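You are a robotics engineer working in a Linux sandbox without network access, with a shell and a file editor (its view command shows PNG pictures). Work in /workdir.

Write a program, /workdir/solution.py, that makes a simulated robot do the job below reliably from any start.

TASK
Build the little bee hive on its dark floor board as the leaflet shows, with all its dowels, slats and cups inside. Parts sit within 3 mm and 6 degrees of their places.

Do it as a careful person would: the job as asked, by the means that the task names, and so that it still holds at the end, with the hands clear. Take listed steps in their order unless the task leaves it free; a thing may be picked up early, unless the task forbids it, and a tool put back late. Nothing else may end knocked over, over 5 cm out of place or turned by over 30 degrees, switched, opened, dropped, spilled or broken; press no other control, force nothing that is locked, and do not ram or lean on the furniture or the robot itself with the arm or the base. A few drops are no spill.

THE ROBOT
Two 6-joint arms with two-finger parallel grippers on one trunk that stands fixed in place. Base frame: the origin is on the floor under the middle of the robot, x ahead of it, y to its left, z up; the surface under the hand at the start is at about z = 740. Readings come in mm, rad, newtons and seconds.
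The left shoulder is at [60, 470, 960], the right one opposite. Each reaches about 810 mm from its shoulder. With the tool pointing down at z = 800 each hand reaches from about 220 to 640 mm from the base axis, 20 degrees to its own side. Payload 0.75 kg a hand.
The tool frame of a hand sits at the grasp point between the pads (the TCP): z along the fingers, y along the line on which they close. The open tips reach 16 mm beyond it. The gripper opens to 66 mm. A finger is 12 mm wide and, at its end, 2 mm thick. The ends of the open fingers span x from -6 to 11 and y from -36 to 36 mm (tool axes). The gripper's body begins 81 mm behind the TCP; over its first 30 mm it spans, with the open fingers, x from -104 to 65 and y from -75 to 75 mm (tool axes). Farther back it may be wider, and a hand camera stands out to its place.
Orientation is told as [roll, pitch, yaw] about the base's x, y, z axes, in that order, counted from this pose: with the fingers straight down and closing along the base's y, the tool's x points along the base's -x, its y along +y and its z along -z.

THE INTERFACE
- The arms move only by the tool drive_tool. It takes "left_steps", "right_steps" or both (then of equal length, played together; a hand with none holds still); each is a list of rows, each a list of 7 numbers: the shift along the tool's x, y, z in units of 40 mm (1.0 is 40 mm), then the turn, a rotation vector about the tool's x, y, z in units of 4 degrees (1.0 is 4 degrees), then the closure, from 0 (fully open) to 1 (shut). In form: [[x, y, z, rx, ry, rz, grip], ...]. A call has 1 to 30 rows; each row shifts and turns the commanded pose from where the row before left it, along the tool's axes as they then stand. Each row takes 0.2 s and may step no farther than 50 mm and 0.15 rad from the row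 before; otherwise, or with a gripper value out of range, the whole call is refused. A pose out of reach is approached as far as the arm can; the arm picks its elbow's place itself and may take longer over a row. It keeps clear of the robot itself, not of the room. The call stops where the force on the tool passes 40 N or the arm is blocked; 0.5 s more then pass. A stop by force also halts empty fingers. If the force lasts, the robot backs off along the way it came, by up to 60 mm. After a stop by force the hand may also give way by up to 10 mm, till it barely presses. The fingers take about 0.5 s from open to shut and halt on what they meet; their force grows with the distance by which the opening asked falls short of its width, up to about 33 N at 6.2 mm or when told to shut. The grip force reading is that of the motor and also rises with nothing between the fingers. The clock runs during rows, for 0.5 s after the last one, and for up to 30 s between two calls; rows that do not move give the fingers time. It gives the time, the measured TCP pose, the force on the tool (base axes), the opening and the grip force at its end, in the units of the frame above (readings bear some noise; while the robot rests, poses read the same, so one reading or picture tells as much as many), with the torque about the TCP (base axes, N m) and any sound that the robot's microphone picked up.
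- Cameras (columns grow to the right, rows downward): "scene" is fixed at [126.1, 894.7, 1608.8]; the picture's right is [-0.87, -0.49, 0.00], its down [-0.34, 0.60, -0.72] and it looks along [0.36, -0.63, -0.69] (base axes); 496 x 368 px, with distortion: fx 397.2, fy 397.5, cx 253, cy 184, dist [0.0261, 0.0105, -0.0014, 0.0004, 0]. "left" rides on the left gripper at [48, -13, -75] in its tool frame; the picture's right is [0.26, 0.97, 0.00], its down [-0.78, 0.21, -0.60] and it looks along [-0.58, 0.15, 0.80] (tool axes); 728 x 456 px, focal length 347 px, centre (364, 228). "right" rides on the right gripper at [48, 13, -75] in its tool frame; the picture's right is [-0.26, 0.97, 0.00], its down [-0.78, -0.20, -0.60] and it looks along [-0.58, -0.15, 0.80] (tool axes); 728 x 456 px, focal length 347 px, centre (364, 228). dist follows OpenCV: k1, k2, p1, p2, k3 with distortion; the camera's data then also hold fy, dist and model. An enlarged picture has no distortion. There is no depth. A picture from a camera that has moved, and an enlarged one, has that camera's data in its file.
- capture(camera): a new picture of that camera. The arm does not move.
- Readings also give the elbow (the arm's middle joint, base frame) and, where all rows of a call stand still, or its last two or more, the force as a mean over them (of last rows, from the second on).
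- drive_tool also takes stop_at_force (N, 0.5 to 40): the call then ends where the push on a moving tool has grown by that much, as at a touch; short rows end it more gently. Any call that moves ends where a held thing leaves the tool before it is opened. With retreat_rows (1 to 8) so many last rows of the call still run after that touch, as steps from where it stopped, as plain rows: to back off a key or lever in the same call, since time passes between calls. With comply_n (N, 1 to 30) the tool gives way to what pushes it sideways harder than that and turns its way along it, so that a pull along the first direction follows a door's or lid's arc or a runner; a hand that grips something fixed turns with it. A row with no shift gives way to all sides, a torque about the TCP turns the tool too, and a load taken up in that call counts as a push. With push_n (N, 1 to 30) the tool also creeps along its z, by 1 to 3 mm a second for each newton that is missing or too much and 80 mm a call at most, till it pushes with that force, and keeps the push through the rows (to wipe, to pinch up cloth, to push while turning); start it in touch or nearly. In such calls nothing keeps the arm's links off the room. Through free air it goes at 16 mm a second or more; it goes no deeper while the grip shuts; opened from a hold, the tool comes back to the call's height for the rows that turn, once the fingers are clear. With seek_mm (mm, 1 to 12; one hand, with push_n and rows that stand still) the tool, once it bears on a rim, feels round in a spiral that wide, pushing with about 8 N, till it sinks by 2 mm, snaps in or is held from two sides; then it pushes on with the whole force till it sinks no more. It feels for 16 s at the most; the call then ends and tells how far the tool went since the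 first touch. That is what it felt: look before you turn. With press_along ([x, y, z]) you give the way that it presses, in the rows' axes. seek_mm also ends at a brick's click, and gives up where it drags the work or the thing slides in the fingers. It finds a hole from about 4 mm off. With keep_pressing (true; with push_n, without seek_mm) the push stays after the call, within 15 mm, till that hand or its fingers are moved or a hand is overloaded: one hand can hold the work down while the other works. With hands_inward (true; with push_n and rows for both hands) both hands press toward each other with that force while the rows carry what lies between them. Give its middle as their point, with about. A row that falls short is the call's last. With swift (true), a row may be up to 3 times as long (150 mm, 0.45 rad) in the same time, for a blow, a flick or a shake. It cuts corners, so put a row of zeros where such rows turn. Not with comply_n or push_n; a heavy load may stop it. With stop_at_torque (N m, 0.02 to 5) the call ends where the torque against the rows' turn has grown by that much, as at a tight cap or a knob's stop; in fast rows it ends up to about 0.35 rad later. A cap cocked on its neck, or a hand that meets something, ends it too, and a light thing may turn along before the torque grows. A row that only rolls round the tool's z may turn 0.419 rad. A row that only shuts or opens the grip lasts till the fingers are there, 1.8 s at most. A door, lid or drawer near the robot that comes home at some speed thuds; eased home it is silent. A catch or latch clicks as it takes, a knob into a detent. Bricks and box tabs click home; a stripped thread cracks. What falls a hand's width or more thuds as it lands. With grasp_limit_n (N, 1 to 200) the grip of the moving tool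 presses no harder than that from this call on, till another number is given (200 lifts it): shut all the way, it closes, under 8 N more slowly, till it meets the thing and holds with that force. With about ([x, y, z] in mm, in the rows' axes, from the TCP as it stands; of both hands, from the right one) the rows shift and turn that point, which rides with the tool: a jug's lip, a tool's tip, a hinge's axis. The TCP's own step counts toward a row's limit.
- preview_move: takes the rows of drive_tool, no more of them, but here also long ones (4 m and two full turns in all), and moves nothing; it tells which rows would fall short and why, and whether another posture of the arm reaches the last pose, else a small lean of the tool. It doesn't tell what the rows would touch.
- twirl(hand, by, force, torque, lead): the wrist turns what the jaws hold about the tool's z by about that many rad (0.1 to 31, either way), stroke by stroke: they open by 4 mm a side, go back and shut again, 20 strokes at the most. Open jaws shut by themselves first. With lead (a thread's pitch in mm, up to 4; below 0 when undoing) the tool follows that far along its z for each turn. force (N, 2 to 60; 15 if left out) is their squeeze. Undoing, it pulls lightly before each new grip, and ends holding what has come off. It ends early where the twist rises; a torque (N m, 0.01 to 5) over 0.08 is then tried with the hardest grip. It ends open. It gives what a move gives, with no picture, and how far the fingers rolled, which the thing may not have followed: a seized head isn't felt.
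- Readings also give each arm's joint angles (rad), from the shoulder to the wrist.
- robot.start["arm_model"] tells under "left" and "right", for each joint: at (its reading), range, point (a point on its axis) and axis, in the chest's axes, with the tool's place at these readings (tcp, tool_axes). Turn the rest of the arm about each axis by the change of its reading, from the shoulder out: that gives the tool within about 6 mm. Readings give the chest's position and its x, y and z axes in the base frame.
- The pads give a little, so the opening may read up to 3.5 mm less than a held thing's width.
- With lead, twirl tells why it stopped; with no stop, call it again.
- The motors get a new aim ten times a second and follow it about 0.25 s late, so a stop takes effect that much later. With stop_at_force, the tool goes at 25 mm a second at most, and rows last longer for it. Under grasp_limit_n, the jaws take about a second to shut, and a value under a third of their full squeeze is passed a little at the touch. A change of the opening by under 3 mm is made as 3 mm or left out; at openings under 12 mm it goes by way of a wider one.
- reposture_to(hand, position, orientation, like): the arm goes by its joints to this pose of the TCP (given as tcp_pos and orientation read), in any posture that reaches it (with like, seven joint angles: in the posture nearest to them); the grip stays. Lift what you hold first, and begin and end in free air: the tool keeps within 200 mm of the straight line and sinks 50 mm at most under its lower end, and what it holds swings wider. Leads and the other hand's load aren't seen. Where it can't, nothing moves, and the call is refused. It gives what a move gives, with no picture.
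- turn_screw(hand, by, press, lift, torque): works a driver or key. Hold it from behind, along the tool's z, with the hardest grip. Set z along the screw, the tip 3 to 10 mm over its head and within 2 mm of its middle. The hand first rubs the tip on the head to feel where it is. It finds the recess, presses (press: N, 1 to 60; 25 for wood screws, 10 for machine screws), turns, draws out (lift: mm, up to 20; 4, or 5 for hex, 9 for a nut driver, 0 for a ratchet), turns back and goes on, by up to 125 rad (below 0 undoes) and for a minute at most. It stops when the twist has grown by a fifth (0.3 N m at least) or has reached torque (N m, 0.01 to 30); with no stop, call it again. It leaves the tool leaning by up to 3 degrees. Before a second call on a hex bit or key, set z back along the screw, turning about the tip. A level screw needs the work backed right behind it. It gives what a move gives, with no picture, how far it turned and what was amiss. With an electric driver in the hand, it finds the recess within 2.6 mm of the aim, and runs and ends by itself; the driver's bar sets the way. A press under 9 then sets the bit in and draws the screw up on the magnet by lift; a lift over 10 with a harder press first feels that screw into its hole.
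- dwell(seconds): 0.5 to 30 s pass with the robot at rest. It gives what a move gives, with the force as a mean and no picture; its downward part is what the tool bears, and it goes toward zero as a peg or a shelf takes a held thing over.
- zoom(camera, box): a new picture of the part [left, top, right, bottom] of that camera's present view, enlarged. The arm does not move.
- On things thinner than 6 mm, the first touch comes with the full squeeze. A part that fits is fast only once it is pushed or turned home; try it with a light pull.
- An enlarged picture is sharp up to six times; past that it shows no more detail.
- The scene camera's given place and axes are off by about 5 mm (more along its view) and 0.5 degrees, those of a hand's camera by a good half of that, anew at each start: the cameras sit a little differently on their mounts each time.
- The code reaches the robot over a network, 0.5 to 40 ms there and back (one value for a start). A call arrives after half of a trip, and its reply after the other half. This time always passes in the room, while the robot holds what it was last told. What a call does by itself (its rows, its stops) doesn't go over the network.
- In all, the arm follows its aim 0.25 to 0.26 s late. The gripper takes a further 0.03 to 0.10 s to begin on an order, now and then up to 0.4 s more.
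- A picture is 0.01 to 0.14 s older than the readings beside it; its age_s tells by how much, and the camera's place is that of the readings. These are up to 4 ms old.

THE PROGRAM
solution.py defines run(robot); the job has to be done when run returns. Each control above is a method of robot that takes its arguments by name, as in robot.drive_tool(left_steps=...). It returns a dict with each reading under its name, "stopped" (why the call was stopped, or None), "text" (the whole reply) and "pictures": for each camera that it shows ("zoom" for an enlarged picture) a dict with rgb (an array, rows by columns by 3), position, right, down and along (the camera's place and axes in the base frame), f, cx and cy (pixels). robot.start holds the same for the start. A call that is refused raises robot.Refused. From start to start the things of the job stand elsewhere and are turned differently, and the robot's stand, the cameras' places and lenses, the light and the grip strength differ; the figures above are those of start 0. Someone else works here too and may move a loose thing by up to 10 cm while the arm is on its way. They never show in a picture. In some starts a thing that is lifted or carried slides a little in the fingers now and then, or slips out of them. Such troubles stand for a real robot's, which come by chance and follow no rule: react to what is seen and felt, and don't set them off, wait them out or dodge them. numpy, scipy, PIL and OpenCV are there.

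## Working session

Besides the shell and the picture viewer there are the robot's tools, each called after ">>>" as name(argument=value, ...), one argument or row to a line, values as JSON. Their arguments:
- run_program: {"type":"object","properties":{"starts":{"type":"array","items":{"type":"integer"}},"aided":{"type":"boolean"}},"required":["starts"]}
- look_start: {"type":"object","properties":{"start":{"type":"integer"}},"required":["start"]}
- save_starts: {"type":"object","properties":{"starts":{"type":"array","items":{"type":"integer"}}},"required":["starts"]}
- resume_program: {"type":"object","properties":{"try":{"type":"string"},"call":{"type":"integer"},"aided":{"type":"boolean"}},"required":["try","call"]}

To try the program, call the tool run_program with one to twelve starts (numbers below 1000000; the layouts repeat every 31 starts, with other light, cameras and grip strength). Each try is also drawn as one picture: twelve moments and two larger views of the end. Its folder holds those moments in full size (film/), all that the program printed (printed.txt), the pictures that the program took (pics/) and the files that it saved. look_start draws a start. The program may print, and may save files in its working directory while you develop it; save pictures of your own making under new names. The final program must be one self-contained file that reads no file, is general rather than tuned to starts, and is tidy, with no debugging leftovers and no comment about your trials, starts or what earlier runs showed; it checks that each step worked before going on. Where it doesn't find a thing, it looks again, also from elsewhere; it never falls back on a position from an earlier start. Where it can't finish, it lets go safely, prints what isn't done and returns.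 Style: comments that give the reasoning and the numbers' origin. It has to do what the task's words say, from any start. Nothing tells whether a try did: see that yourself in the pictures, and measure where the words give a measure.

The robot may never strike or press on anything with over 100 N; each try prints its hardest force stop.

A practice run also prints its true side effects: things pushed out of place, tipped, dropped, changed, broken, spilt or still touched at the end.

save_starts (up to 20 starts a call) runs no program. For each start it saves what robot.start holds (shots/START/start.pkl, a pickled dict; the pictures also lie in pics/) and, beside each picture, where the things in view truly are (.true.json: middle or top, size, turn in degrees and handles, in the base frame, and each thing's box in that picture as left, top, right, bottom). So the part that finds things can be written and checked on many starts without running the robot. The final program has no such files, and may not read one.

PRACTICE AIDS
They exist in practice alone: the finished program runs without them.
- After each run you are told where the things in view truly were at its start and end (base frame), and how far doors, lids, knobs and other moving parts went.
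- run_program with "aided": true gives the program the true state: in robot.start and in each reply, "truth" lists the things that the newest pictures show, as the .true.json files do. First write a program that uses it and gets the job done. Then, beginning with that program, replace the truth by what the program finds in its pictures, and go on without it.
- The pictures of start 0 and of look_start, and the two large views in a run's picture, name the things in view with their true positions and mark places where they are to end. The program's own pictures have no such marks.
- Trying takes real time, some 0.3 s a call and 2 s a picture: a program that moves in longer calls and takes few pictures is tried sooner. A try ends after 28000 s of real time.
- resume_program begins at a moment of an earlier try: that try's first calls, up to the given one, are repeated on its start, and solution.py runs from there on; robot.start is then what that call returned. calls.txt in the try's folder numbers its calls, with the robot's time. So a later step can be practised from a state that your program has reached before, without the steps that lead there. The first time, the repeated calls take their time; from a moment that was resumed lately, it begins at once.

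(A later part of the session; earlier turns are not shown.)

```bash
cd /workdir && for s in 344 337; do echo "== $s"; awk '/DROPPED/{f=1} f' runs/047_start$s/log.txt | grep "DROPPED\|TROUBLE\|FOUND\|LEG\|step\|REVIEW\| gap\| set " | cut -c1-150 | head -$([ $s = 344 ] && echo 75 || echo 32); done
```

```text
== 344
136 DROPPED nest row 15 [552.1  17.1 840.0] gap 0.0 [([564.0, 47.0, 800.0], -76.0, 0)]
136 TROUBLE let fall
144 FOUND nest [12.3 28.1 -8.3  0.5 -5.7 11.1] [564.4  45.2 770.3] lean 0.1
144 LEG nest left True tilt 28 [564.4  45.2 770.3] [545.5  16.4 770.0]
151  gap 19.8 [ 0.3 -0.9 -0.8  0.3 -0.6 -0.0]
171 CHECKPOINT step 2 t=224 cpu=28
171 LEG plate left True tilt 10 [405.2 357.4 740.0] [462.8  16.0 790.9]
178  gap 4.0 [-0.9 -1.3 -0.7 -0.0  0.2 -0.1]
199 CHECKPOINT step 3 t=261 cpu=29
199 LEG slat right False tilt 10 [ 393.2 -192.5  752.0] [343.5 -33.1 740.0]
209  gap 10.9 [-1.1 -0.8 -1.0 -0.3 -0.2  0.1]
216  set [-0.8 -0.3 -0.7 -0.3 -0.1 -0.0] [1.5 0.8 2.0]
219 LEG slat left True tilt 20 [342.7 -33.3 740.0] [546.6  53.5 821.3]
228  gap 11.1 [-1.0  2.0 -1.1 -0.0  0.1 -0.0]
249 CHECKPOINT step 4 t=354 cpu=38
249 LEG slat right True tilt 46 [ 404.0 -152.4  752.0] [545.0  17.8 821.3]
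257  gap 11.1 [-0.2  2.6 -0.9  0.1 -0.2  0.3]
278 CHECKPOINT step 5 t=401 cpu=39
278 LEG slat right True tilt 35 [ 382.1 -233.3  752.0] [543.9 -20.0 821.4]
285  gap 10.9 [ 1.3  0.3 -1.0  0.2 -0.0 -0.3]
290 DROPPED slat row 13 [545.0 -19.1 845.4] gap 0.0 [([549.0, 19.0, 825.0], -90.0, 0), ([549.0, 55.0, 825.0], 90.0, 0), ([530.0, -28.0, 809.0], -90.0,
290 TROUBLE let fall
299 FOUND slat [-81.9 201.3 -75.0  22.0  22.1  87.3] [463.1 182.1 755.5] lean 28.2
299 LEG slat left True tilt 35 [463.1 182.1 755.5] [543.6 -20.4 821.4]
307  gap 0.0 [ 0.0  1.4 -1.6  0.1  0.0  0.2]
307 TROUBLE the fingers missed the slat
316 FOUND slat [  78.6 -130.8   70.0   19.7  -18.5   87.7] [541.9  51.3 823.9] lean 2.6
316 LEG slat left True tilt 35 [541.9  51.3 823.9] [543.7 -20.5 821.4]
323  gap 11.1 [-1.8  0.6 -0.7 -0.2  0.4  0.1]
345 CHECKPOINT step 6 t=496 cpu=44
345 REVIEW slat
348 LEG dowel left True tilt 28 [322.8 339.0 740.0] [496.4 -53.1 817.0]
355  gap 8.6 [-1.2 -0.5 -0.1  0.0  0.2  0.2]
372 CHECKPOINT step 7 t=530 cpu=46
372 REVIEW slat
378 CHECKPOINT step 6 t=543 cpu=47
384 FOUND slat [-16.8 -37.9   8.5   1.7  -1.0  -0.3] [525.6  13.5 829.7] lean 2.0
384 LEG slat left True tilt 28 [525.6  13.5 829.7] [542.4  51.4 821.2]
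392  gap 10.8 [-0.2  1.2 -0.0 -1.7  1.1  0.3]
435 FOUND slat [-16.1 -73.5   9.9  -1.7   1.7  -0.4] [524.9 -21.1 831.1] lean 2.4
435 REVIEW slat
441 CHECKPOINT step 5 t=632 cpu=52
447 FOUND slat [-10.4 -36.5  14.3   9.6  -0.4   0.1] [530.1 -20.3 835.6] lean 9.6
447 LEG slat left True tilt 41 [526.6 -19.4 825.8] [540.7  52.2 821.2]
454  gap 10.8 [-0.6 -0.0 -1.4  0.2  0.0 -0.1]
486 FOUND slat [  0.6  82.4   9.0  -6.8  -8.9 179.3] [531.1  61.5 845.4] lean 5.3
486 REVIEW slat
492 CHECKPOINT step 4 t=711 cpu=60
498 FOUND slat [ -2.4   4.0  -5.1 -19.4  -2.0  -4.1] [528.7  65.5 840.2] lean 23.9
510 FOUND slat [ -35.2 -155.1  -33.2   -7.4    2.3   85.7] [ 504.8 -175.2  788.1] lean 7.0
510 LEG slat left True tilt 20 [530.3  67.8 840.5] [540.7  51.9 821.2]
512 TROUBLE something isn't where it was
518 LEG slat left True tilt 20 [522.4  71.1 839.8] [540.8  52.1 821.2]
520 TROUBLE something isn't where it was
526 LEG slat left True tilt 20 [521.9  71.2 839.8] [540.8  52.1 821.2]
528 TROUBLE something isn't where it was
534 LEG slat left True tilt 20 [513.5  81.4 839.9] [540.8  52.1 821.2]
536 TROUBLE something isn't where it was
542 LEG slat left True tilt 20 [513.2  81.7 839.6] [540.9  52.1 821.2]
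544 TROUBLE something isn't where it was
550 LEG slat left True tilt 20 [513.1  81.8 839.5] [540.9  52.1 821.2]
552 TROUBLE something isn't where it was
558 LEG slat left True tilt 10 [513.1  81.8 839.4] [540.9  52.1 821.2]
560 TROUBLE something isn't where it was
634 LEG slat left True tilt 20 [542.6  55.6 819.7] [540.8  52.0 821.2]
642  gap 0.0 [-2.6  0.5 -1.5  0.1  0.2 -0.3]
642 TROUBLE the fingers missed the slat
652 LEG slat left False tilt 10 [543.0  56.1 818.3] [510.9 228.0 740.0]
659  gap 0.0 [-1.5  1.6 -2.5  0.4  0.3  0.0]
659 TROUBLE the fingers missed the slat
668 LEG slat left True tilt 20 [543.5  56.6 817.1] [540.8  51.9 821.2]
675  gap 0.0 [-0.2 -1.4 -2.7 -0.1 -0.1 -0.0]
675 TROUBLE the fingers missed the slat
685 LEG slat left True tilt 20 [543.7  56.8 816.7] [540.8  51.9 821.2]
692  gap 0.0 [-0.0 -0.5 -0.9  0.4  0.1  0.0]
== 337
149 DROPPED nest row 9 [613.8 158.8 836.0] gap 0.0 [([642.0, 247.0, 791.0], -94.0, 12)]
149 TROUBLE let fall
157 FOUND nest [ 22.7  70.6 -16.6 -11.6  -1.4  -3.3] [636.6 229.4 760.2] lean 12.1
157 LEG nest left True tilt 20 [636.6 229.4 760.2] [589.7 109.1 769.9]
164  gap 19.6 [ 0.3  0.4  1.7 -0.2 -0.3  0.0]
187 CHECKPOINT step 2 t=259 cpu=29
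187 LEG plate left True tilt 10 [418.3 127.6 739.9] [506.6 109.7 791.1]
194  gap 3.8 [ 1.3  0.2 -0.5 -0.0 -0.2  0.0]
215 CHECKPOINT step 3 t=296 cpu=31
215 LEG slat left True tilt 35 [434.1 -58.3 751.9] [590.7 145.1 821.1]
222  gap 10.7 [ 2.0 -2.9  1.4 -0.6 -0.1  0.1]
227 DROPPED slat row 11 [589.6 150.0 900.0] gap 0.0 [([592.0, 127.0, 805.0], -88.0, 29)]
227 TROUBLE let fall
235 FOUND slat [ -9.3 -33.2 -29.1   0.4  25.9   7.9] [580.3 116.8 801.2] lean 25.8
235 LEG slat left True tilt 35 [580.3 116.8 801.2] [590.8 145.6 821.1]
242  gap 10.8 [ 0.3 -0.8  0.8 -1.3 -0.6  0.8]
244 TROUBLE there is no free way for the left arm
249  set [-1.1 -0.3 -0.3 -0.1  0.1 -0.1] [0.4 0.2 3.2]
258 FOUND slat [ 0.6 -0.3 -0.0 -0.0  0.0  0.1] [389.7 107.3 740.0] lean 0.0
258 LEG slat left True tilt 35 [389.7 107.3 740.0] [590.7 145.4 821.2]
265  gap 10.7 [ 0.5 -2.5  0.5 -0.2 -0.1  0.2]
286 CHECKPOINT step 4 t=393 cpu=37
286 LEG slat left True tilt 41 [425.5 -98.8 751.9] [589.1 110.7 821.2]
293  gap 10.8 [ 1.7 -2.7  0.9 -0.2 -0.1  0.1]
314 CHECKPOINT step 5 t=434 cpu=40
314 LEG slat right False tilt 28 [ 416.8 -139.8  751.9] [391.3  61.9 740.0]
322  gap 10.8 [-2.3 -1.5 -1.0 -0.0  0.3  0.1]
328  set [-0.5 -0.0 -0.4  0.1 -0.1  0.0] [0.9 1.2 2.2]
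331 LEG slat left True tilt 35 [390.8  61.8 740.0] [587.2  75.2 821.2]
340  gap 10.7 [ 1.7 -1.6  1.8 -0.3 -0.1  0.2]
361 CHECKPOINT step 6 t=514 cpu=43
361 LEG dowel left True tilt 20 [408.5  10.2 740.2] [540.4  42.5 817.0]
```

```bash
cd /workdir && awk '$1>=290 && $1<=316' runs/047_start344/log.txt | grep -v travel | cut -c1-150 | head -70; python3 - <<'EOF'
import cv2,numpy as np,glob
fs=[f for f in sorted(glob.glob('runs/047_start344/see/*.jpg')) if 291<=int(f[-8:-4])<=316]
print(fs)
ims=[cv2.resize(cv2.imread(f),None,fx=.72,fy=.72,interpolation=cv2.INTER_AREA) for f in fs[:6]]
ims+=[ims[0]*0]*(-len(ims)%3)
cv2.imwrite('view/a.png',np.vstack([np.hstack(ims[k:k+3]) for k in range(0,len(ims),3)]))
EOF
sed -n 1,143p src/c_shapes.py
```

```text
290 DROPPED slat row 13 [545.0 -19.1 845.4] gap 0.0 [([549.0, 19.0, 825.0], -90.0, 0), ([549.0, 55.0, 825.0], 90.0, 0), ([530.0, -28.0, 809.0], -90.0,
290 CHECKPOINT dropped t=419 cpu=40
290 TROUBLE let fall
296   see search ne87/383 br90/137 ho90/148 fl93/114 tr95/16 sl79/60 sl98/58 sl14/87 re86/176 pl69/70 cu76/7
299   see search ne88/191 li105/220 ho87/269 fl99/18 sl98/60 sl85/41 sl32/66 cu89/30
299 score 0.4
299 confirm slat [456.0 192.0 755.0] [460.0 190.0 755.0] lean 28 yaw -90 0.84 0
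299 confirm slat [456.0 202.0 755.0] [463.0 194.0 754.0] lean 28 yaw -90 0.84 -1
299 confirm slat [456.0 182.0 755.0] [463.0 182.0 755.0] lean 28 yaw -90 0.91 0
299 confirm slat [457.0 212.0 755.0] [463.0 202.0 754.0] lean 28 yaw -90 0.76 -4
299 confirm slat [455.0 172.0 755.0] [463.0 172.0 755.0] lean 28 yaw -90 0.9 0
299 FOUND slat [-81.9 201.3 -75.0  22.0  22.1  87.3] [463.1 182.1 755.5] lean 28.2
299 LEG slat left True tilt 35 [463.1 182.1 755.5] [543.6 -20.4 821.4]
302   see take_hold ne58/200 fl87/27 tr95/152 sl75/53 sl60/50 sl78/93
304  near [ 1.7  0.9  0.2 -0.0  0.2  0.2]
306   see take_hold ne70/85 fl86/37 tr95/197 sl37/114
306  down [ 0.8  1.4 -0.0 -0.0 -0.1 -0.1] [0.7 0.5 1.5]
307  gap 0.0 [ 0.0  1.4 -1.6  0.1  0.0  0.2]
307 TROUBLE the fingers missed the slat
313   see search ne84/395 ho88/170 fl84/95 tr95/107 sl91/74 sl85/64 sl36/72 re91/70 pl72/75
316   see search ne82/443 br92/246 ho88/36 fl95/80 tr88/287 sl86/48 sl74/38 sl30/75 pl75/103 do98/12
316 score 0.9
316 confirm slat [545.0  52.0 830.0] [542.0  51.0 824.0] lean 3 yaw -1 0.81 16
316 confirm slat [535.0  52.0 830.0] [542.0  51.0 824.0] lean 2 yaw -1 0.81 15
316 confirm slat [555.0  51.0 830.0] [542.0  53.0 826.0] lean 2 yaw 0 0.76 9
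316 confirm slat [525.0  52.0 830.0] [533.0  53.0 828.0] lean 3 yaw -1 0.71 12
316 confirm slat [565.0  51.0 830.0] [554.0  52.0 825.0] lean 2 yaw -1 0.7 1
316 FOUND slat [  78.6 -130.8   70.0   19.7  -18.5   87.7] [541.9  51.3 823.9] lean 2.6
316 LEG slat left True tilt 35 [541.9  51.3 823.9] [543.7 -20.5 821.4]
['runs/047_start344/see/0296.jpg', 'runs/047_start344/see/0299.jpg', 'runs/047_start344/see/0302.jpg', 'runs/047_start344/see/0306.jpg', 'runs/047_start344/see/0313.jpg', 'runs/047_start344/see/0316.jpg']

# ---------------------------------------------------------------------------------------------
# The parts.  Each part's frame is as it sits in the finished hive: the origin is under its
# middle, x points to the back, z up.  Sizes were measured in enlarged pictures.
# ---------------------------------------------------------------------------------------------

# Colours as log(red / green), log(blue / green) and log brightness, each less that of the grey
# table: the mean and the spread that they show in pictures.
PAINTS = dict(
    wood=((0.26, -0.30, 0.0), (0.07, 0.06, 0.35)), dark=((0.28, -0.20, -0.18), (0.06, 0.07, 0.35)),
    pale=((0.12, -0.24, 0.15), (0.06, 0.07, 0.35)), bamboo=((0.0, -0.37, 0.2), (0.08, 0.12, 0.35)),
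    blue=((-0.5, 0.47, -0.4), (0.2, 0.17, 0.6)), yellow=((0.15, -1.05, -0.25), (0.1, 0.35, 0.6)),
    white=((-0.02, 0.04, 0.1), (0.06, 0.06, 0.4)), green=((-0.57, -0.34, -0.25), (0.15, 0.15, 0.6)),
    red=((0.9, -0.11, -0.55), (0.22, 0.15, 0.6)), orange=((0.5, -0.9, -0.55), (0.15, 0.33, 0.7)),
    brown=((0.33, -0.11, -0.5), (0.07, 0.07, 0.35)), paper=((-0.02, 0.04, 0.45), (0.06, 0.06, 0.2)))


def grid(x0, x1, y0, y1, z0, z1, pitch):
    """Points that fill a block, a face or a line, at most pitch apart."""
    axes = [np.linspace(a, b, int(np.ceil(abs(b - a) / pitch)) + 1) for a, b in ((x0, x1), (y0, y1), (z0, z1))]
    return np.stack(np.meshgrid(*axes), -1).reshape(-1, 3)


def square(x, y, z, pitch):
    """Points on the level outline of a rectangle that reaches x and y from the middle."""
    return np.vstack([grid(*sides, z, z, pitch) for k in (-1, 1)
                      for sides in ((-x, x, k * y, k * y), (k * x, k * x, -y, y))])


def ring(r, z, count):
    a = np.arange(count) * 2 * np.pi / count
    return np.c_[r * np.cos(a), r * np.sin(a), z + 0 * a]


class Shape:
    """A part's sharp edges (as points 1 mm apart), its colours and its bulk (blocks and barrels)."""

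    def __init__(self):
        self.points, self.tangents = np.zeros((0, 3)), np.zeros((0, 3))
        self.marks = np.zeros(0, bool)      # edges that tell the part's front, or where it ends
        self.small = np.zeros(0, bool)      # holes, notches and the like
        self.blocks, self.barrels = np.zeros((0, 2, 3)), []
        self.pieces = []                    # the corners of each block and barrel
        self.cloud = np.zeros((0, 3))       # points all over the underside, and the top corners
        self.stances = [np.eye(4)]          # the ways in which it can rest on the level 0
        self.skin = []                      # paint, points, their normal or None, weight
        self.clarity = 1.0                  # how much of its edges shows, against the other parts'

    @property
    def big(self):
        return len(self.points) > 800

    @property
    def middle(self):
        return (self.cloud.min(0) + self.cloud.max(0)) / 2

    @property
    def topples(self):
        return len(self.stances) > 1

    def may_lie(self, axis, *angles):
        """It may also lie turned by these angles (degrees) about its x or y."""
        outline = np.vstack([self.cloud, self.points])
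        for T in turn(axis, rad(angles)):
            self.stances.append(shift(*-apply(T, self.middle)[:2], -apply(T, outline)[:, 2].min()) @ T)

    def paint(self, name, points, normal=None, weight=1.0):
        """Points of this colour; with a weight below 0, points beside the part that aren't."""
        self.skin.append((name, points, normal, weight))
        return self

    def add(self, points, tangents, mark):
        self.points = np.vstack([self.points, points])
        self.tangents = np.vstack([self.tangents, np.broadcast_to(tangents, points.shape)])
        self.marks = np.r_[self.marks, np.full(len(points), mark)]
        self.small = np.r_[self.small, np.full(len(points), len(points) < 50)]
        return self

    def line(self, a, b, mark=False):
        a, b = np.array(a, float), np.array(b, float)
        length = norm(b - a)
        along = np.arange(1.0, length - 0.9)            # corners are rounded: leave them out
        return self.add(a + along[:, None] * (b - a) / length, (b - a) / length, mark)

    def outline(self, corners, mark=False):
        for a, b in zip(corners, corners[1:] + corners[:1]):
            self.line(a, b, mark)
        return self

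    def rect(self, x0, x1, y0, y1, z, mark=False):
        return self.outline([(x0, y0, z), (x1, y0, z), (x1, y1, z), (x0, y1, z)], mark)

    def circle(self, centre, r, mark=False, axis=2):
        out = np.roll(ring(1, 0, max(int(2 * np.pi * r), 48)), axis - 2, axis=1)
        return self.add(centre + r * out, np.cross(np.eye(3)[axis], out), mark)

    def wires(self, x0, x1, y0, y1, z0, z1, mark=False):
        for x, y in itertools.product((x0, x1), (y0, y1)):
            self.line((x, y, z0), (x, y, z1), mark)
        return self.rect(x0, x1, y0, y1, z0, mark).rect(x0, x1, y0, y1, z1, mark)

    def bulk(self, x0, x1, y0, y1, z0, z1):
        self.blocks = np.concatenate([self.blocks, [np.sort([(x0, y0, z0), (x1, y1, z1)], 0)]])
        self.pieces.append(grid(x0, x1, y0, y1, z0, z1, 1000))
        self.cloud = np.vstack([self.cloud, grid(x0, x1, y0, y1, z0, z0, 12), self.pieces[-1][1::2]])
        return self

    def block(self, *sides, mark=False):
        return self.bulk(*sides).wires(*sides, mark=mark)

    def barrel(self, r, z0, z1):
        self.barrels.append((r, z0, z1))
        self.pieces.append(np.vstack([ring(r, z0, 12), ring(r, z1, 12)]))
        self.cloud = np.vstack([self.cloud, ring(r, z0, 8), ring(r, z1, 8)])
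        return self

    def edges(self, eye):
        """Points and tangents of all edges, with the outlines of round things as seen from eye."""
        points, tangents = [self.points], [self.tangents]
        for r, z0, z1 in self.barrels:
            z = np.arange(z0 + 0.5, z1, 0.7)
            half = np.arccos(min(r / max(norm(eye[:2]), 1e-6), 1))
            for a in np.arctan2(eye[1], eye[0]) + np.array([-half, half]):
                points.append(np.c_[r * np.cos(a) + 0 * z, r * np.sin(a) + 0 * z, z])
                tangents.append(np.tile(UP, (len(z), 1)))
        extra = (0, sum(map(len, points[1:])))
        return (np.vstack(points), np.vstack(tangents), np.pad(self.marks, extra),
                np.pad(self.small, extra, constant_values=True))

    def hides(self, points, eye, slack=0.35):
        """Which points have this shape between them and the eye (all in the shape's frame)."""
        ray = eye - points
        ray[np.abs(ray) < 1e-9] = 1e-9
        hidden = np.zeros(len(points), bool)
        if len(self.blocks):
            sides = self.blocks + np.array([slack, -slack])[:, None]
            t = (sides[:, :, None] - points) / ray
            enter, leave = t.min(1).max(-1), t.max(1).min(-1)
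            hidden |= (np.maximum(enter, 0) < np.minimum(leave, 1)).any(0)
        for r, z0, z1 in self.barrels:
            t = np.clip((np.array([[z0 + slack], [z1 - slack]]) - points[:, 2]) / ray[:, 2], 0, 1)
            nearest = -(points[:, :2] * ray[:, :2]).sum(1) / (ray[:, :2] ** 2).sum(1)
            nearest = np.clip(nearest, t.min(0), t.max(0))
```

View /workdir/view/a.png

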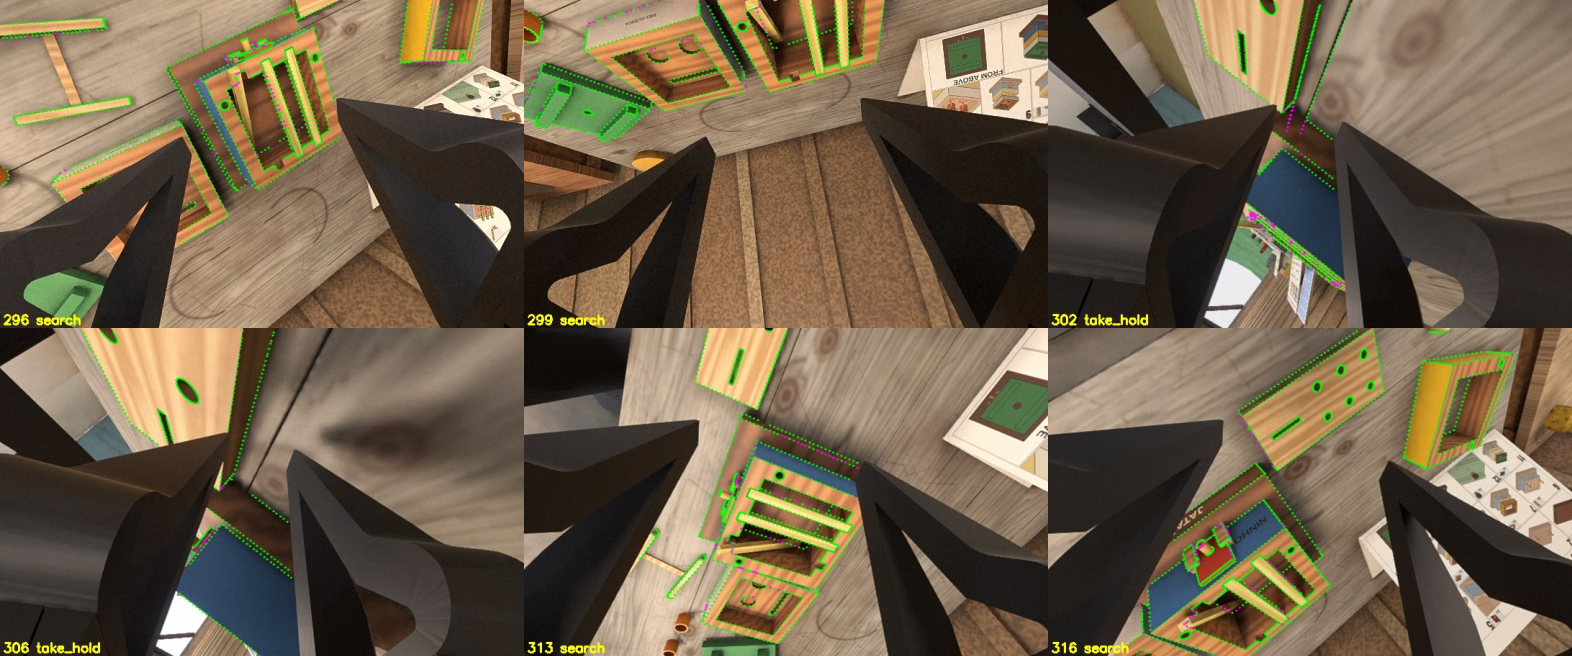

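```bash
cd /workdir; ls; wc -l src/*.py; ls tools; ls -d 0* 2>/dev/null | tail -5; ls runs 2>/dev/null | tail -20
```

```text
final.py
old
pics
runs
shots
solution.py
src
start0
tools
view
   117 src/a_base.py
    90 src/b_belief.py
   284 src/c_shapes.py
   218 src/d_vision.py
    88 src/e_hunt.py
   338 src/f_arm.py
   194 src/g_bench.py
   313 src/h_plan.py
   325 src/i_skills.py
   440 src/j_job.py
  2407 total
__pycache__
armfit.py
att.py
build.py
cam.py
cup_dev.py
dbg.py
dev.py
drop_dev.py
dry.py
ed.py
final.py
fit.py
fpics.py
hive.py
job_dev.py
kin.py
lagdata.py
lg.sh
meas.py
mont.py
nl.sh
notes.py
nstat.py
pics.py
plan_test.py
plot.py
plot2.py
pshapes.py
replay.py
rev_dev.py
score.py
selfhit.py
shapefit.py
slip_dev.py
sq_dev.py
sqlog.py
stock_test.py
sum.sh
survey_test.py
sv.py
tourfit.py
tr.py
truth_dev.py
x_dev.py
046_start326
046_start327
046_start328
046_start329
046_start330
046_start331
046_start332
046_start333
047_start334
047_start335
047_start336
047_start337
047_start338
047_start339
047_start340
047_start341
047_start342
047_start343
047_start344
047_start345
```

```bash
cd /workdir; cat src/j_job.py
```

```text
# ---------------------------------------------------------------------------------------------
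# The job
# ---------------------------------------------------------------------------------------------

class Seat:
    """How a kind of part goes into its place, which is depth mm below the rim.

    The hand can't be aimed as finely as most parts fit.  So the part comes down off centre and
    leaning (degrees: its +x and its +y side are lower), with its low edge surely inside, and is
    swept across till that edge catches.  A move is x, y, the lowest corner's height over the rim
    and a turn in degrees; the first free ones are made without pressing, which in free air would
    pull the soft arm 2 to 3 mm aside.  Each way can be mirrored in x and y.  The part is looked at
    from over, starts within so many mm of its aim, and is let go let_go mm above its place.  With
    stir, one that still stands on the rim is led round in circles.
    """

    def __init__(self, depth, moves, lean=(0, 0), mirrors=((1, 1),), free=0, over=None, let_go=0, within=2.2,
                 stir=False):
        self.depth, self.free, self.let_go, self.within, self.stir = depth, free, let_go, within, stir
        self.over = over or (0, 0, depth + 20)
        self.ways = [(turn(1, rad(lean[0] * x)) @ turn(0, rad(-lean[1] * y)), np.multiply(moves, (x, y, 1, rad(x * y))))
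                     for x, y in mirrors]


CORNERS = list(itertools.product((1, -1), repeat=2))
DOWEL_DEPTH = 13.3
PUSH, FRICTION = 3.5, 0.7       # how hard a part is pressed down, and what it then takes to drag it along
# The dowels' chamfers find their holes from 2 mm off, so dowels and boxes go straight down.
BOX, DOWEL = (Seat(depth, [(0, 0, -4, 0)], free=1, within=1.4, stir=True) for depth in (30 - DOWEL_DEPTH, DOWEL_DEPTH))
SEATS = dict(
    nest=BOX, brood=BOX, honey=BOX, dowel=DOWEL,
    # The plate is laid against the wall first.  It drops the last 17 mm: no finger fits behind it.
    plate=Seat(26, [(-4, -4, 3, 0), (3.5, -4, 3, 0), (3.5, -4, 0, 0), (3, 4, -1, 0), (2, 1, -2, 0)], (-3, 4),
               CORNERS[:2], free=2, over=(-12, 0, 46), let_go=17),
    # A slat's low end finds its notch, then the notch's end; then the high end is swung into its own.
    slat=Seat(9, [(-4.5, -4.5, 0, 0), (-4.5, 2, -2, 1.2), (3.5, 0, -4, 1.4), (2, 2.5, -5, -1.4), (1, 1, -5, -0.3)],
              (2, 10), CORNERS),
    cup=Seat(7, [(-2.2, -2.2, 0, 0), (2.5, 2.5, -1, 0), (1, 1, -2, 0)], (5, 5), CORNERS, over=(0, 0, 52), stir=True),
    lid=Seat(LID_PLUG, [(-4, -4, 0, 0), (3.5, -3, -2, 0), (2, 4, -3, 0), (1, 1, -3, 0)], (1.4, 1.4), CORNERS),
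    bung=Seat(14, [(-2, -2, 0, 0), (2.5, 2.5, -1, 0), (1, 1, -2, 0)], (5, 5), CORNERS, within=1.8, stir=True))


def dowels(box, height):
    return [("dowel", box, (x, y, height - DOWEL_DEPTH)) for x, y in HOLES[::-1]]


STACK = ("floor", "nest", "brood", "honey", "lid")
STEPS = [*dowels("floor", FLOOR_H), ("nest", "floor", (0, 0, FLOOR_H)), ("plate", "nest", (-83, 0, 4)),
         *[("slat", "nest", (0, y, NEST_H - 9)) for y in NOTCHES], *dowels("nest", NEST_H),
         ("brood", "nest", (0, 0, NEST_H)), *dowels("brood", BROOD_H), ("honey", "brood", (0, 0, BROOD_H)),
         *[("cup", "honey", (x, y, HONEY_FLOOR - 7)) for x, y in CUP_SEATS],
         ("lid", "honey", (0, 0, HONEY_H - LID_PLUG)), ("bung", "lid", (0, 0, LID_TOP - 14.5))]


class Fitting:
    """Puts the part that an arm holds into its place, which is local on the parent."""

    def __init__(self, worker, arm, parent, local):
        self.worker, self.arm, self.part, self.parent, self.local = worker, arm, arm.held, parent, local
        self.seat, self.floor, self.belief = SEATS[self.part.kind], worker.all("floor")[0], worker.belief
        cloud = self.part.shape.cloud
        self.foot = cloud[cloud[:, 2] < 4] * [1, 1, 0] @ local[:3, :3].T       # in the parent's axes
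        self.spin, self.askew = pose(local[:3, :3]), 0

    def place(self):
        return self.parent.T @ pose(p=self.local[:3, 3])

    def tool(self, x=0, y=0, z=0, yaw=0, lean=np.eye(4)):
        return self.place() @ upright(x, y, z, yaw) @ lean @ self.spin @ inv(self.part.local)

    def now(self):
        """The part's pose against its place."""
        return inv(self.place()) @ self.part.T @ inv(self.spin)

    def height(self):
        return apply(self.now(), self.foot)[:, 2].max()

    def press(self, poses, push=-PUSH * UP):
        self.arm.follow(np.vstack([self.arm.line(a, b, 2) for a, b in zip(poses, poses[1:])]), push, onward=True)

    def sweep(self, start, way):
        """Makes the moves of a way.  All but the last, which eases off, also pull against the friction."""
        poses, across = [start, *self.poses(way)], way[1][:, :2]
        steps = np.diff(across, axis=0, prepend=across[:1]) @ self.place()[:3, :2].T
        pulls = FRICTION * steps / np.maximum(norm(steps, axis=1, keepdims=True), 1)
        pulls[-1] = 0
        for k, pull in enumerate(pulls):
            self.press(poses[k:k + 2], PUSH * (pull - UP) * (k >= self.seat.free))
            fitting_note(self, "  move")
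        return poses[-1]

    def poses(self, way, above=0):
        lean, moves = way
        rim = self.seat.depth - apply(lean, self.foot)[:, 2].min()
        return [self.tool(x, y, rim + z + above, yaw + self.askew, lean) for x, y, z, yaw in moves]

    def ways(self):
        """The ways that the arm can take, those with the most room first.  Sweeping toward the robot is
        liked better: the pressing arm gives that way, and a box dragged there can be pushed back."""
        arm, relief, rated = self.arm, self.worker.relief([self.part]), []
        for way in self.seat.ways:
            T = np.array(self.poses(way) + self.poses(way, 15)[:1])
            room = min(relief.headroom(T, finger_cloud(arm.gap), 2).min(), relief.headroom(T, BODY_CLOUD, 6).min())
            rating = min(slack(arm.joints_for(T)).min(), 0.2) + min(room, 5) / 50
            if room > -4:
                rated.append((rating + 0.06 * (way[1][0, 0] > 0), way))
        rated.sort(key=lambda entry: -entry[0])
        note(" ways", np.array([r for r, _ in rated]) * 100)
        if not rated:
            raise Trouble("the %s has turned in the fingers, and the hand has no room" % self.part.kind)
        return [way for rating, way in rated if rating > min(0.1, rated[0][0] - 0.05)]

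    def attempt(self, way, again):
        """Tells whether the part went in.  A box that has stood on a dowel has turned in the pads."""
        arm, seat = self.arm, self.seat
        arm.go(self.poses(way, 15)[0])
        for k in range(5):
            arm.approach(self.poses(way, 3)[0])
            if k == 0:
                self.worker.look_in_hand(arm, 1.0 if again and seat is BOX else 0.2)
            start, corners = self.poses(way, 3)[0], self.foot @ self.spin[:3, :3]
            fitting_note(self, "rim", start)
            miss = apply(self.part.T, corners) - apply(start @ self.part.local, corners)
            if norm(miss[:, :2], axis=1).max() < seat.within:
                break
        swept, inside = self.sweep(start, way), self.tool(z=max(seat.depth - 3, seat.let_go))
        fitting_note(self, "swept")
        self.press([swept, inside])
        fitting_note(self, "in")
        for r in (2.5, 4, 5.5) if seat.stir else ():
            if self.now()[2, 3] > seat.depth - 2.5:
                circle = [self.tool(r * np.cos(a), r * np.sin(a), seat.depth - 1) for a in rad(range(0, 361, 45))]
                self.press([inside, *circle, inside])
                fitting_note(self, "stirred")
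        if self.now()[2, 3] < seat.depth - 1.5:
            self.press([inside, self.tool(z=seat.let_go)])
        self.worker.shake()
        self.worker.look_in_hand(arm, 1.0)
        fitting_note(self, "home")
        return self.height() < seat.let_go + min((seat.depth - seat.let_go) / 2, 5) and norm(self.now()[:2, 3]) < 3.5

    def centre(self):
        """A box has some play on its dowels, which mustn't add up from level to level: it is nudged
        till it stands square over the floor board."""
        aim, last = np.zeros(3), self.tool()
        for _ in range(8):
            T = inv(self.floor.T) @ self.part.T @ inv(self.spin)
            off = np.r_[T[:2, 3], yaw_of(T)]
            note(" centre", off * [1, 1, 57.3], "aim", aim * [1, 1, 57.3])
            if norm(off * [1, 1, 70]) < 1:
                break
            aim = np.clip(aim - 0.7 * off, [-3, -3, -0.03], [3, 3, 0.03])
            self.press([last, last := self.tool(*aim[:2], 0, aim[2])], 0)

    def check(self):
        """Looks at the part after letting go, in doubt from other sides too; tells whether it sits.  A picture
        tells little along its rays, so it is the height that counts: the rim guides the rest.  Each view
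        has its say by the number of edge points that fit the seated part better than one astray."""
        part, worker, views, support = self.part, self.worker, [], 0
        size = np.ptp(part.shape.points, axis=0)
        play = spread([0.8, 0.8, 0.3], [0.15, 0.15, 0.5] if size.max() > 100 else 1.5)
        self.local, self.spin = self.local @ inv(self.spin), np.eye(4)      # it looks the same without that turn
        for k in range(3):
            self.belief.put(part, self.parent, self.local, spread(0, 0))
            arm = worker.go_to_see([part], apply(part.T, (0, 0, size[2] / 2)), max(150, 1.5 * size.max()), views)
            views.append(worker.look(arm, [part])[0])
            before, count = self.belief.save(), worker.expected(part, views[-1])
            free = worker.refit(views[-1], part, spread([1.5, 1.5, 3 + self.seat.let_go / 2], 3))
            fitting_note(self, "as left %.2f" % free)
            astray, left = not -5 < self.height() < 2.5 or norm(self.now()[:2, 3]) > 4.5, self.belief.save()
            self.belief.restore(before)
            seated = worker.refit(views[-1], part, play)
            support += count * (max(seated, free * (not astray), 0.3) - max(free * astray - 0.03, 0.55))
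            fitting_note(self, "as seated %.2f support %.0f" % (seated, support))
            sits = support > (0 if k else 4)
            if not (sits and seated):
                self.belief.restore(left)
            if sits or k and support < -20:
                break
        part.lost = not (sits or free)
        return sits

    def run(self):
        arm, seat = self.arm, self.seat
        self.worker.travel(arm, self.tool(*seat.over))
        self.worker.look_in_hand(arm, 0.4)
        if self.floor.lost:
            raise Trouble("the hive isn't where it was")
        # A dowel's tip can lean by 1.4 mm, which is 0.6 degrees over the 140 mm between a box's two holes.
        for k, askew in enumerate(rad([0, 0, 0.6, -0.6, 0])):
            self.askew = askew * (seat is BOX)
            ways = self.ways()
            if self.attempt(ways[k % len(ways)], k > 0):
                if seat is BOX:
                    self.centre()
                self.worker.let_go(arm, self.parent)
                return self.check()
            arm.go(shift(z=seat.depth + 12 - self.now()[2, 3]) @ arm.tool.T, 8)
        raise Trouble("the %s doesn't go in" % self.part.kind)


class Builder(Worker):
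    def __init__(self, robot):
        super().__init__(robot)
        self.done = {}          # each step that is done, and its fitting

    def steps_left(self):
        return [step for step in STEPS if step not in self.done]

    def stack(self):
        return [part for kind in STACK for part in self.all(kind) if part.built]

    def choose(self, kind, goal, lift):
        """Of like parts, one that lies astray on the hive; else the one that is easy to take now and
        would be hard to get at later."""
        rounds = itertools.count()
        while not (loose := [part for part in self.all(kind) if not part.built]):
            if next(rounds) == 3:
                raise Impasse("no %s can be found" % kind)
            self.look_round()
        floor = self.all("floor")[0]
        hive = apply(floor.T, grid(-80, 80, -80, 80, 0, 140, 1000))

        def cost(part):
            try:
                now = plan_leg(self, part, goal, lift, 1).cost
            except Trouble:
                now = 100
            later = Relief([hive, *pieces_of(other for other in self.parts if other is not part)])
            later = Stances(list(self.arms.values()), HANDLING[kind], part.T[None], later).cost.min()
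            astray = np.abs((inv(floor.T) @ part.centre)[:2, 3]).max() < 80
            return now - min(later, 25) * (kind == "dowel") - 60 * astray

        return min(loose, key=cost) if len(loose) > 1 else loose[0]

    def put_aside(self, arm):
        """Stands the held part on the nearest free spot that suits the grasp as it now is.  If it has
        turned too far in the fingers for that, it is let down leaning, and drops the last bit."""
        part, how, turns, relief = arm.held, arm.how, HANDLING[arm.held.kind].turns, self.relief([arm.held])
        spots, tight = (x[:100000 // len(turns)] for x in free_spots(self, part, relief))
        spots, tight = (spots[:, None] @ turns).reshape(-1, 4, 4), np.repeat(tight, len(turns))
        tight = tight + norm(spots[:, :3, 3] - part.T[:3, 3], axis=1) / 200
        for stance in (np.eye(4), pose(rot(2, -yaw_of(part.T)) @ part.T[:3, :3])):
            tips = apply(stance @ inv(part.local), how.fingers) - 1.5 * UP
            low = np.vstack([tips, apply(stance, part.shape.cloud)])[:, 2].min()
            ends = spots @ shift(z=-low) @ stance
            cost = awkwardness(arm, how.fingers, ends @ inv(part.local), relief, 30) + tight
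            if np.isfinite(cost).any():
                self.set_down(arm, ends[np.argmin(cost)])
                return
        raise Trouble("there is no room to set the %s down" % part.kind)

    def recover(self):
        """After trouble: gets the hand empty and clear, and makes sure how the part then stands."""
        arm = self.working
        if arm.held and arm.gap < arm.how.width - 4:        # it has slipped out
            self.belief.put(arm.held, None, self.relief([arm.held]).settle(arm.held.T, arm.held.shape), spread(0, 0))
            arm.held.lost, arm.held = True, None
        if not arm.held and arm.grip == 1:
            self.release(arm, arm.gap + 14)
        self.rise(arm)
        if part := arm.held:
            self.put_aside(arm)
            self.search(part, anew=True)

    def persist(self, work, tries):
        """Does a piece of work till it says that it is done; it is told how often it has gone wrong."""
        setbacks, trouble = 0, None
        for _ in range(tries):
            try:
                if trouble:
                    self.recover()
                    trouble = None
                for lost in [part for part in self.parts if part.lost]:
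                    self.search(lost)
                if work(setbacks):
                    return
            except Impasse:
                raise
            except Trouble as error:
                note("TROUBLE", error)
                setbacks, trouble = setbacks + 1, error
        raise trouble or Trouble("it didn't come right in %d tries" % tries)

    def stand_up(self, chance):
        """Does one leg toward standing a toppled part up; tells whether there was one to do.  A part that
        no hand can get at has to wait: the things round it may yet be taken away."""
        for part in self.parts:
            plans = [plan_righting(self, part, how, chance) for how in RIGHTING[part.kind]] if part.toppled else []
            if any(plans):
                leg, T = min(filter(None, plans), key=lambda plan: plan[0].cost)
                note("LEG", part.kind, leg.arm.hand, "Righting", "cost %.0f lean %.0f > %.0f" % (leg.cost, *np.degrees([lean_of(T), lean_of(leg.end)])), "tilts", -np.degrees(np.arcsin([(T @ leg.grasp)[2, 0], (leg.end @ leg.grasp)[2, 0]])), T[:3, 3], leg.end[:3, 3])
                self.lay(part, T)
                self.pick(part, leg)
                self.set_down(leg.arm, leg.end)
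                self.examine(part)
                return True
        return False

    def review(self):
        """Later work may knock a small part out of the top box.  One that a picture has missed is checked
        again; tells whether its step has come undone.  The plate is shut in, and can't come out."""
        for step, fitting in self.done.items():
            part = fitting.part
            if part.doubted and part.parent is self.stack()[-1] and not (part.shape.big or part.kind == "plate"):
                note("REVIEW", part.kind)
                part.doubted = False
                if not fitting.check():
                    part.built = False
                    del self.done[step]
                    return True
        return False

    def put_in(self, kind, base, at):
        parent, seat, part = self.all(base)[0], SEATS[kind], None

        def move(setbacks):
            nonlocal part
            if self.review():
                return True
            goal, lift = parent.T @ shift(*at) @ shift(z=seat.let_go), seat.over[2] - seat.let_go
            if part not in self.parts or part.toppled:
                part = self.choose(kind, goal, lift)
            if self.stand_up(setbacks):
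                return False
            leg = plan_leg(self, part, goal, lift, chance=setbacks)
            note("LEG", kind, leg.arm.hand, leg.final, "tilt %.0f" % np.degrees(np.arcsin(-leg.grasp[2, 0])), part.T[:3, 3], leg.end[:3, 3])
            local = shift(z=-seat.let_go) @ inv(parent.T) @ leg.end
            self.pick(part, leg)
            save_note(self, "picked", (part, leg, parent, local))
            if not leg.final:
                self.set_down(leg.arm, leg.end)
            elif (fitting := Fitting(self, leg.arm, parent, local)).run():
                part.built, self.done[kind, base, at] = True, fitting
            return part.built

        self.persist(move, 18)

    def nudge(self, boxes, floor, arm, touch, way):
        """Pushes the first box along.  The hand is aimed at where the box should be, and presses a little
        harder each time, since the arm is softer than the box's friction.  It stops 1.4 mm early: the
        fingertips stand out 0.9 mm more than their corners tell, and the joints break free in jerks."""
        def tool(ahead):
            return pose(p=ahead * along) @ boxes[0].T @ touch

        along = boxes[0].T[:3, :2] @ way[:2]
        self.take_turn(arm)
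        arm.ask_gap(0)
        self.travel(arm, tool(-30))
        self.look(arm)
        arm.go(tool(-12))
        self.look(arm)
        if floor.lost:
            raise Trouble("the hive isn't where it was")
        lack = max(lacking(boxes, floor, way), 0)
        note(" start", *misfits(boxes, floor), "lack %.1f" % lack)
        arm.follow(arm.line(arm.tool.T, tool(0), 3))
        for force in np.arange(1.5, 18, 0.4):       # the whole stack slides at about 14 N
            arm.follow(arm.joints_for(tool(lack)[None]), force * along, onward=True)
            note("  push %.1f" % force, deg6(between(tool(0), arm.tool.T)), "F", arm.force)
            if between(tool(lack), arm.tool.T)[:3] @ along > -1.4:
                break
        x, y, spin = lack * way
        boxes[0].local = boxes[0].local @ upright(x, y, 0, spin / LEVER)
        self.belief.loosen(boxes[0], spread([0.7, 0.7, 0], [0, 0, 0.5]))
        arm.go(tool(-30), 10)

    def inspect(self, floor, boxes):
        """Looks at the stack twice with each hand: what one side's pictures get amiss, the other's undo."""
        self.shake()
        for hand in (self.working, self.other(self.working)):
            self.working, views = hand, []
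            for _ in range(2):
                arm = self.go_to_see([floor, *boxes[:3]], (floor.T + boxes[-1].T)[:3, 3] / 2, 330, views)
                views.append(self.look(arm)[0])
        note("MISFIT", *misfits(boxes, floor))
        if floor.lost:
            raise Trouble("the hive isn't where it was")

    def square_up(self):
        """Each box has about 2 mm of play on its dowels, and fitting the later parts pushes it about.
        So the lowest box that is off is nudged back, till all stand square over the floor board:
        within half the 3 mm allowed, since what lies in a box has a play of its own."""
        (floor, *boxes), rounds = self.stack(), itertools.count()

        def improve(_):
            self.inspect(floor, boxes)
            if self.review():
                return True
            for k, misfit in enumerate(misfits(boxes, floor)):
                if norm(misfit) > 1.5 and (plan := plan_nudge(self, boxes[k:], floor)) and next(rounds) < 7:
                    self.nudge(boxes[k:], floor, *plan)
                    return False
            return True

        self.persist(improve, 12)
        return {box.kind: norm(misfit[:2]) for box, misfit in zip(boxes, misfits(boxes, floor))}

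    def build(self):
        """Takes the steps in their order, and again one that has come undone.  Gives how far each box is off."""
        for _ in range(len(STEPS) + 10):
            checkpoint_note(self)
            left = self.steps_left()
            if not left or left[0][0] in ("brood", "lid"):      # the small parts have just pushed their box about
                offsets = self.square_up()
                if not self.steps_left():
                    return offsets
            self.put_in(*self.steps_left()[0])
        raise Trouble("parts keep coming out of their places")

    def finish(self):
        """Leaves both hands empty and clear of the work."""
        def withdraw(_):
            self.recover()
            for arm in (self.working, self.other(self.working)):
                self.park(arm)
            return True

        for part in self.parts:
            part.lost = False
        self.persist(withdraw, 3)


def run(robot):
    builder = Builder(robot)
    try:
        builder.survey()
        astray = [kind for kind, off in builder.build().items() if off > 3]
        print("Not done: bringing the %s within 3 mm." % " and ".join(astray) if astray else "The hive is built.")
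    except Exception as trouble:                    # whatever it was, the hands still have to be cleared
        note("FAILED", __import__("traceback").format_exc())
        left = ["%s on the %s" % step[:2] for step in builder.steps_left()] + ["squaring up the stack"]
        print("Stopped, as %s.  Not done: %s." % (trouble, ", ".join(left)))
    try:
        builder.finish()
    except Exception as trouble:
        note("FAILED", __import__("traceback").format_exc())
        print("Not done: clearing the hands away, as %s." % trouble)
```

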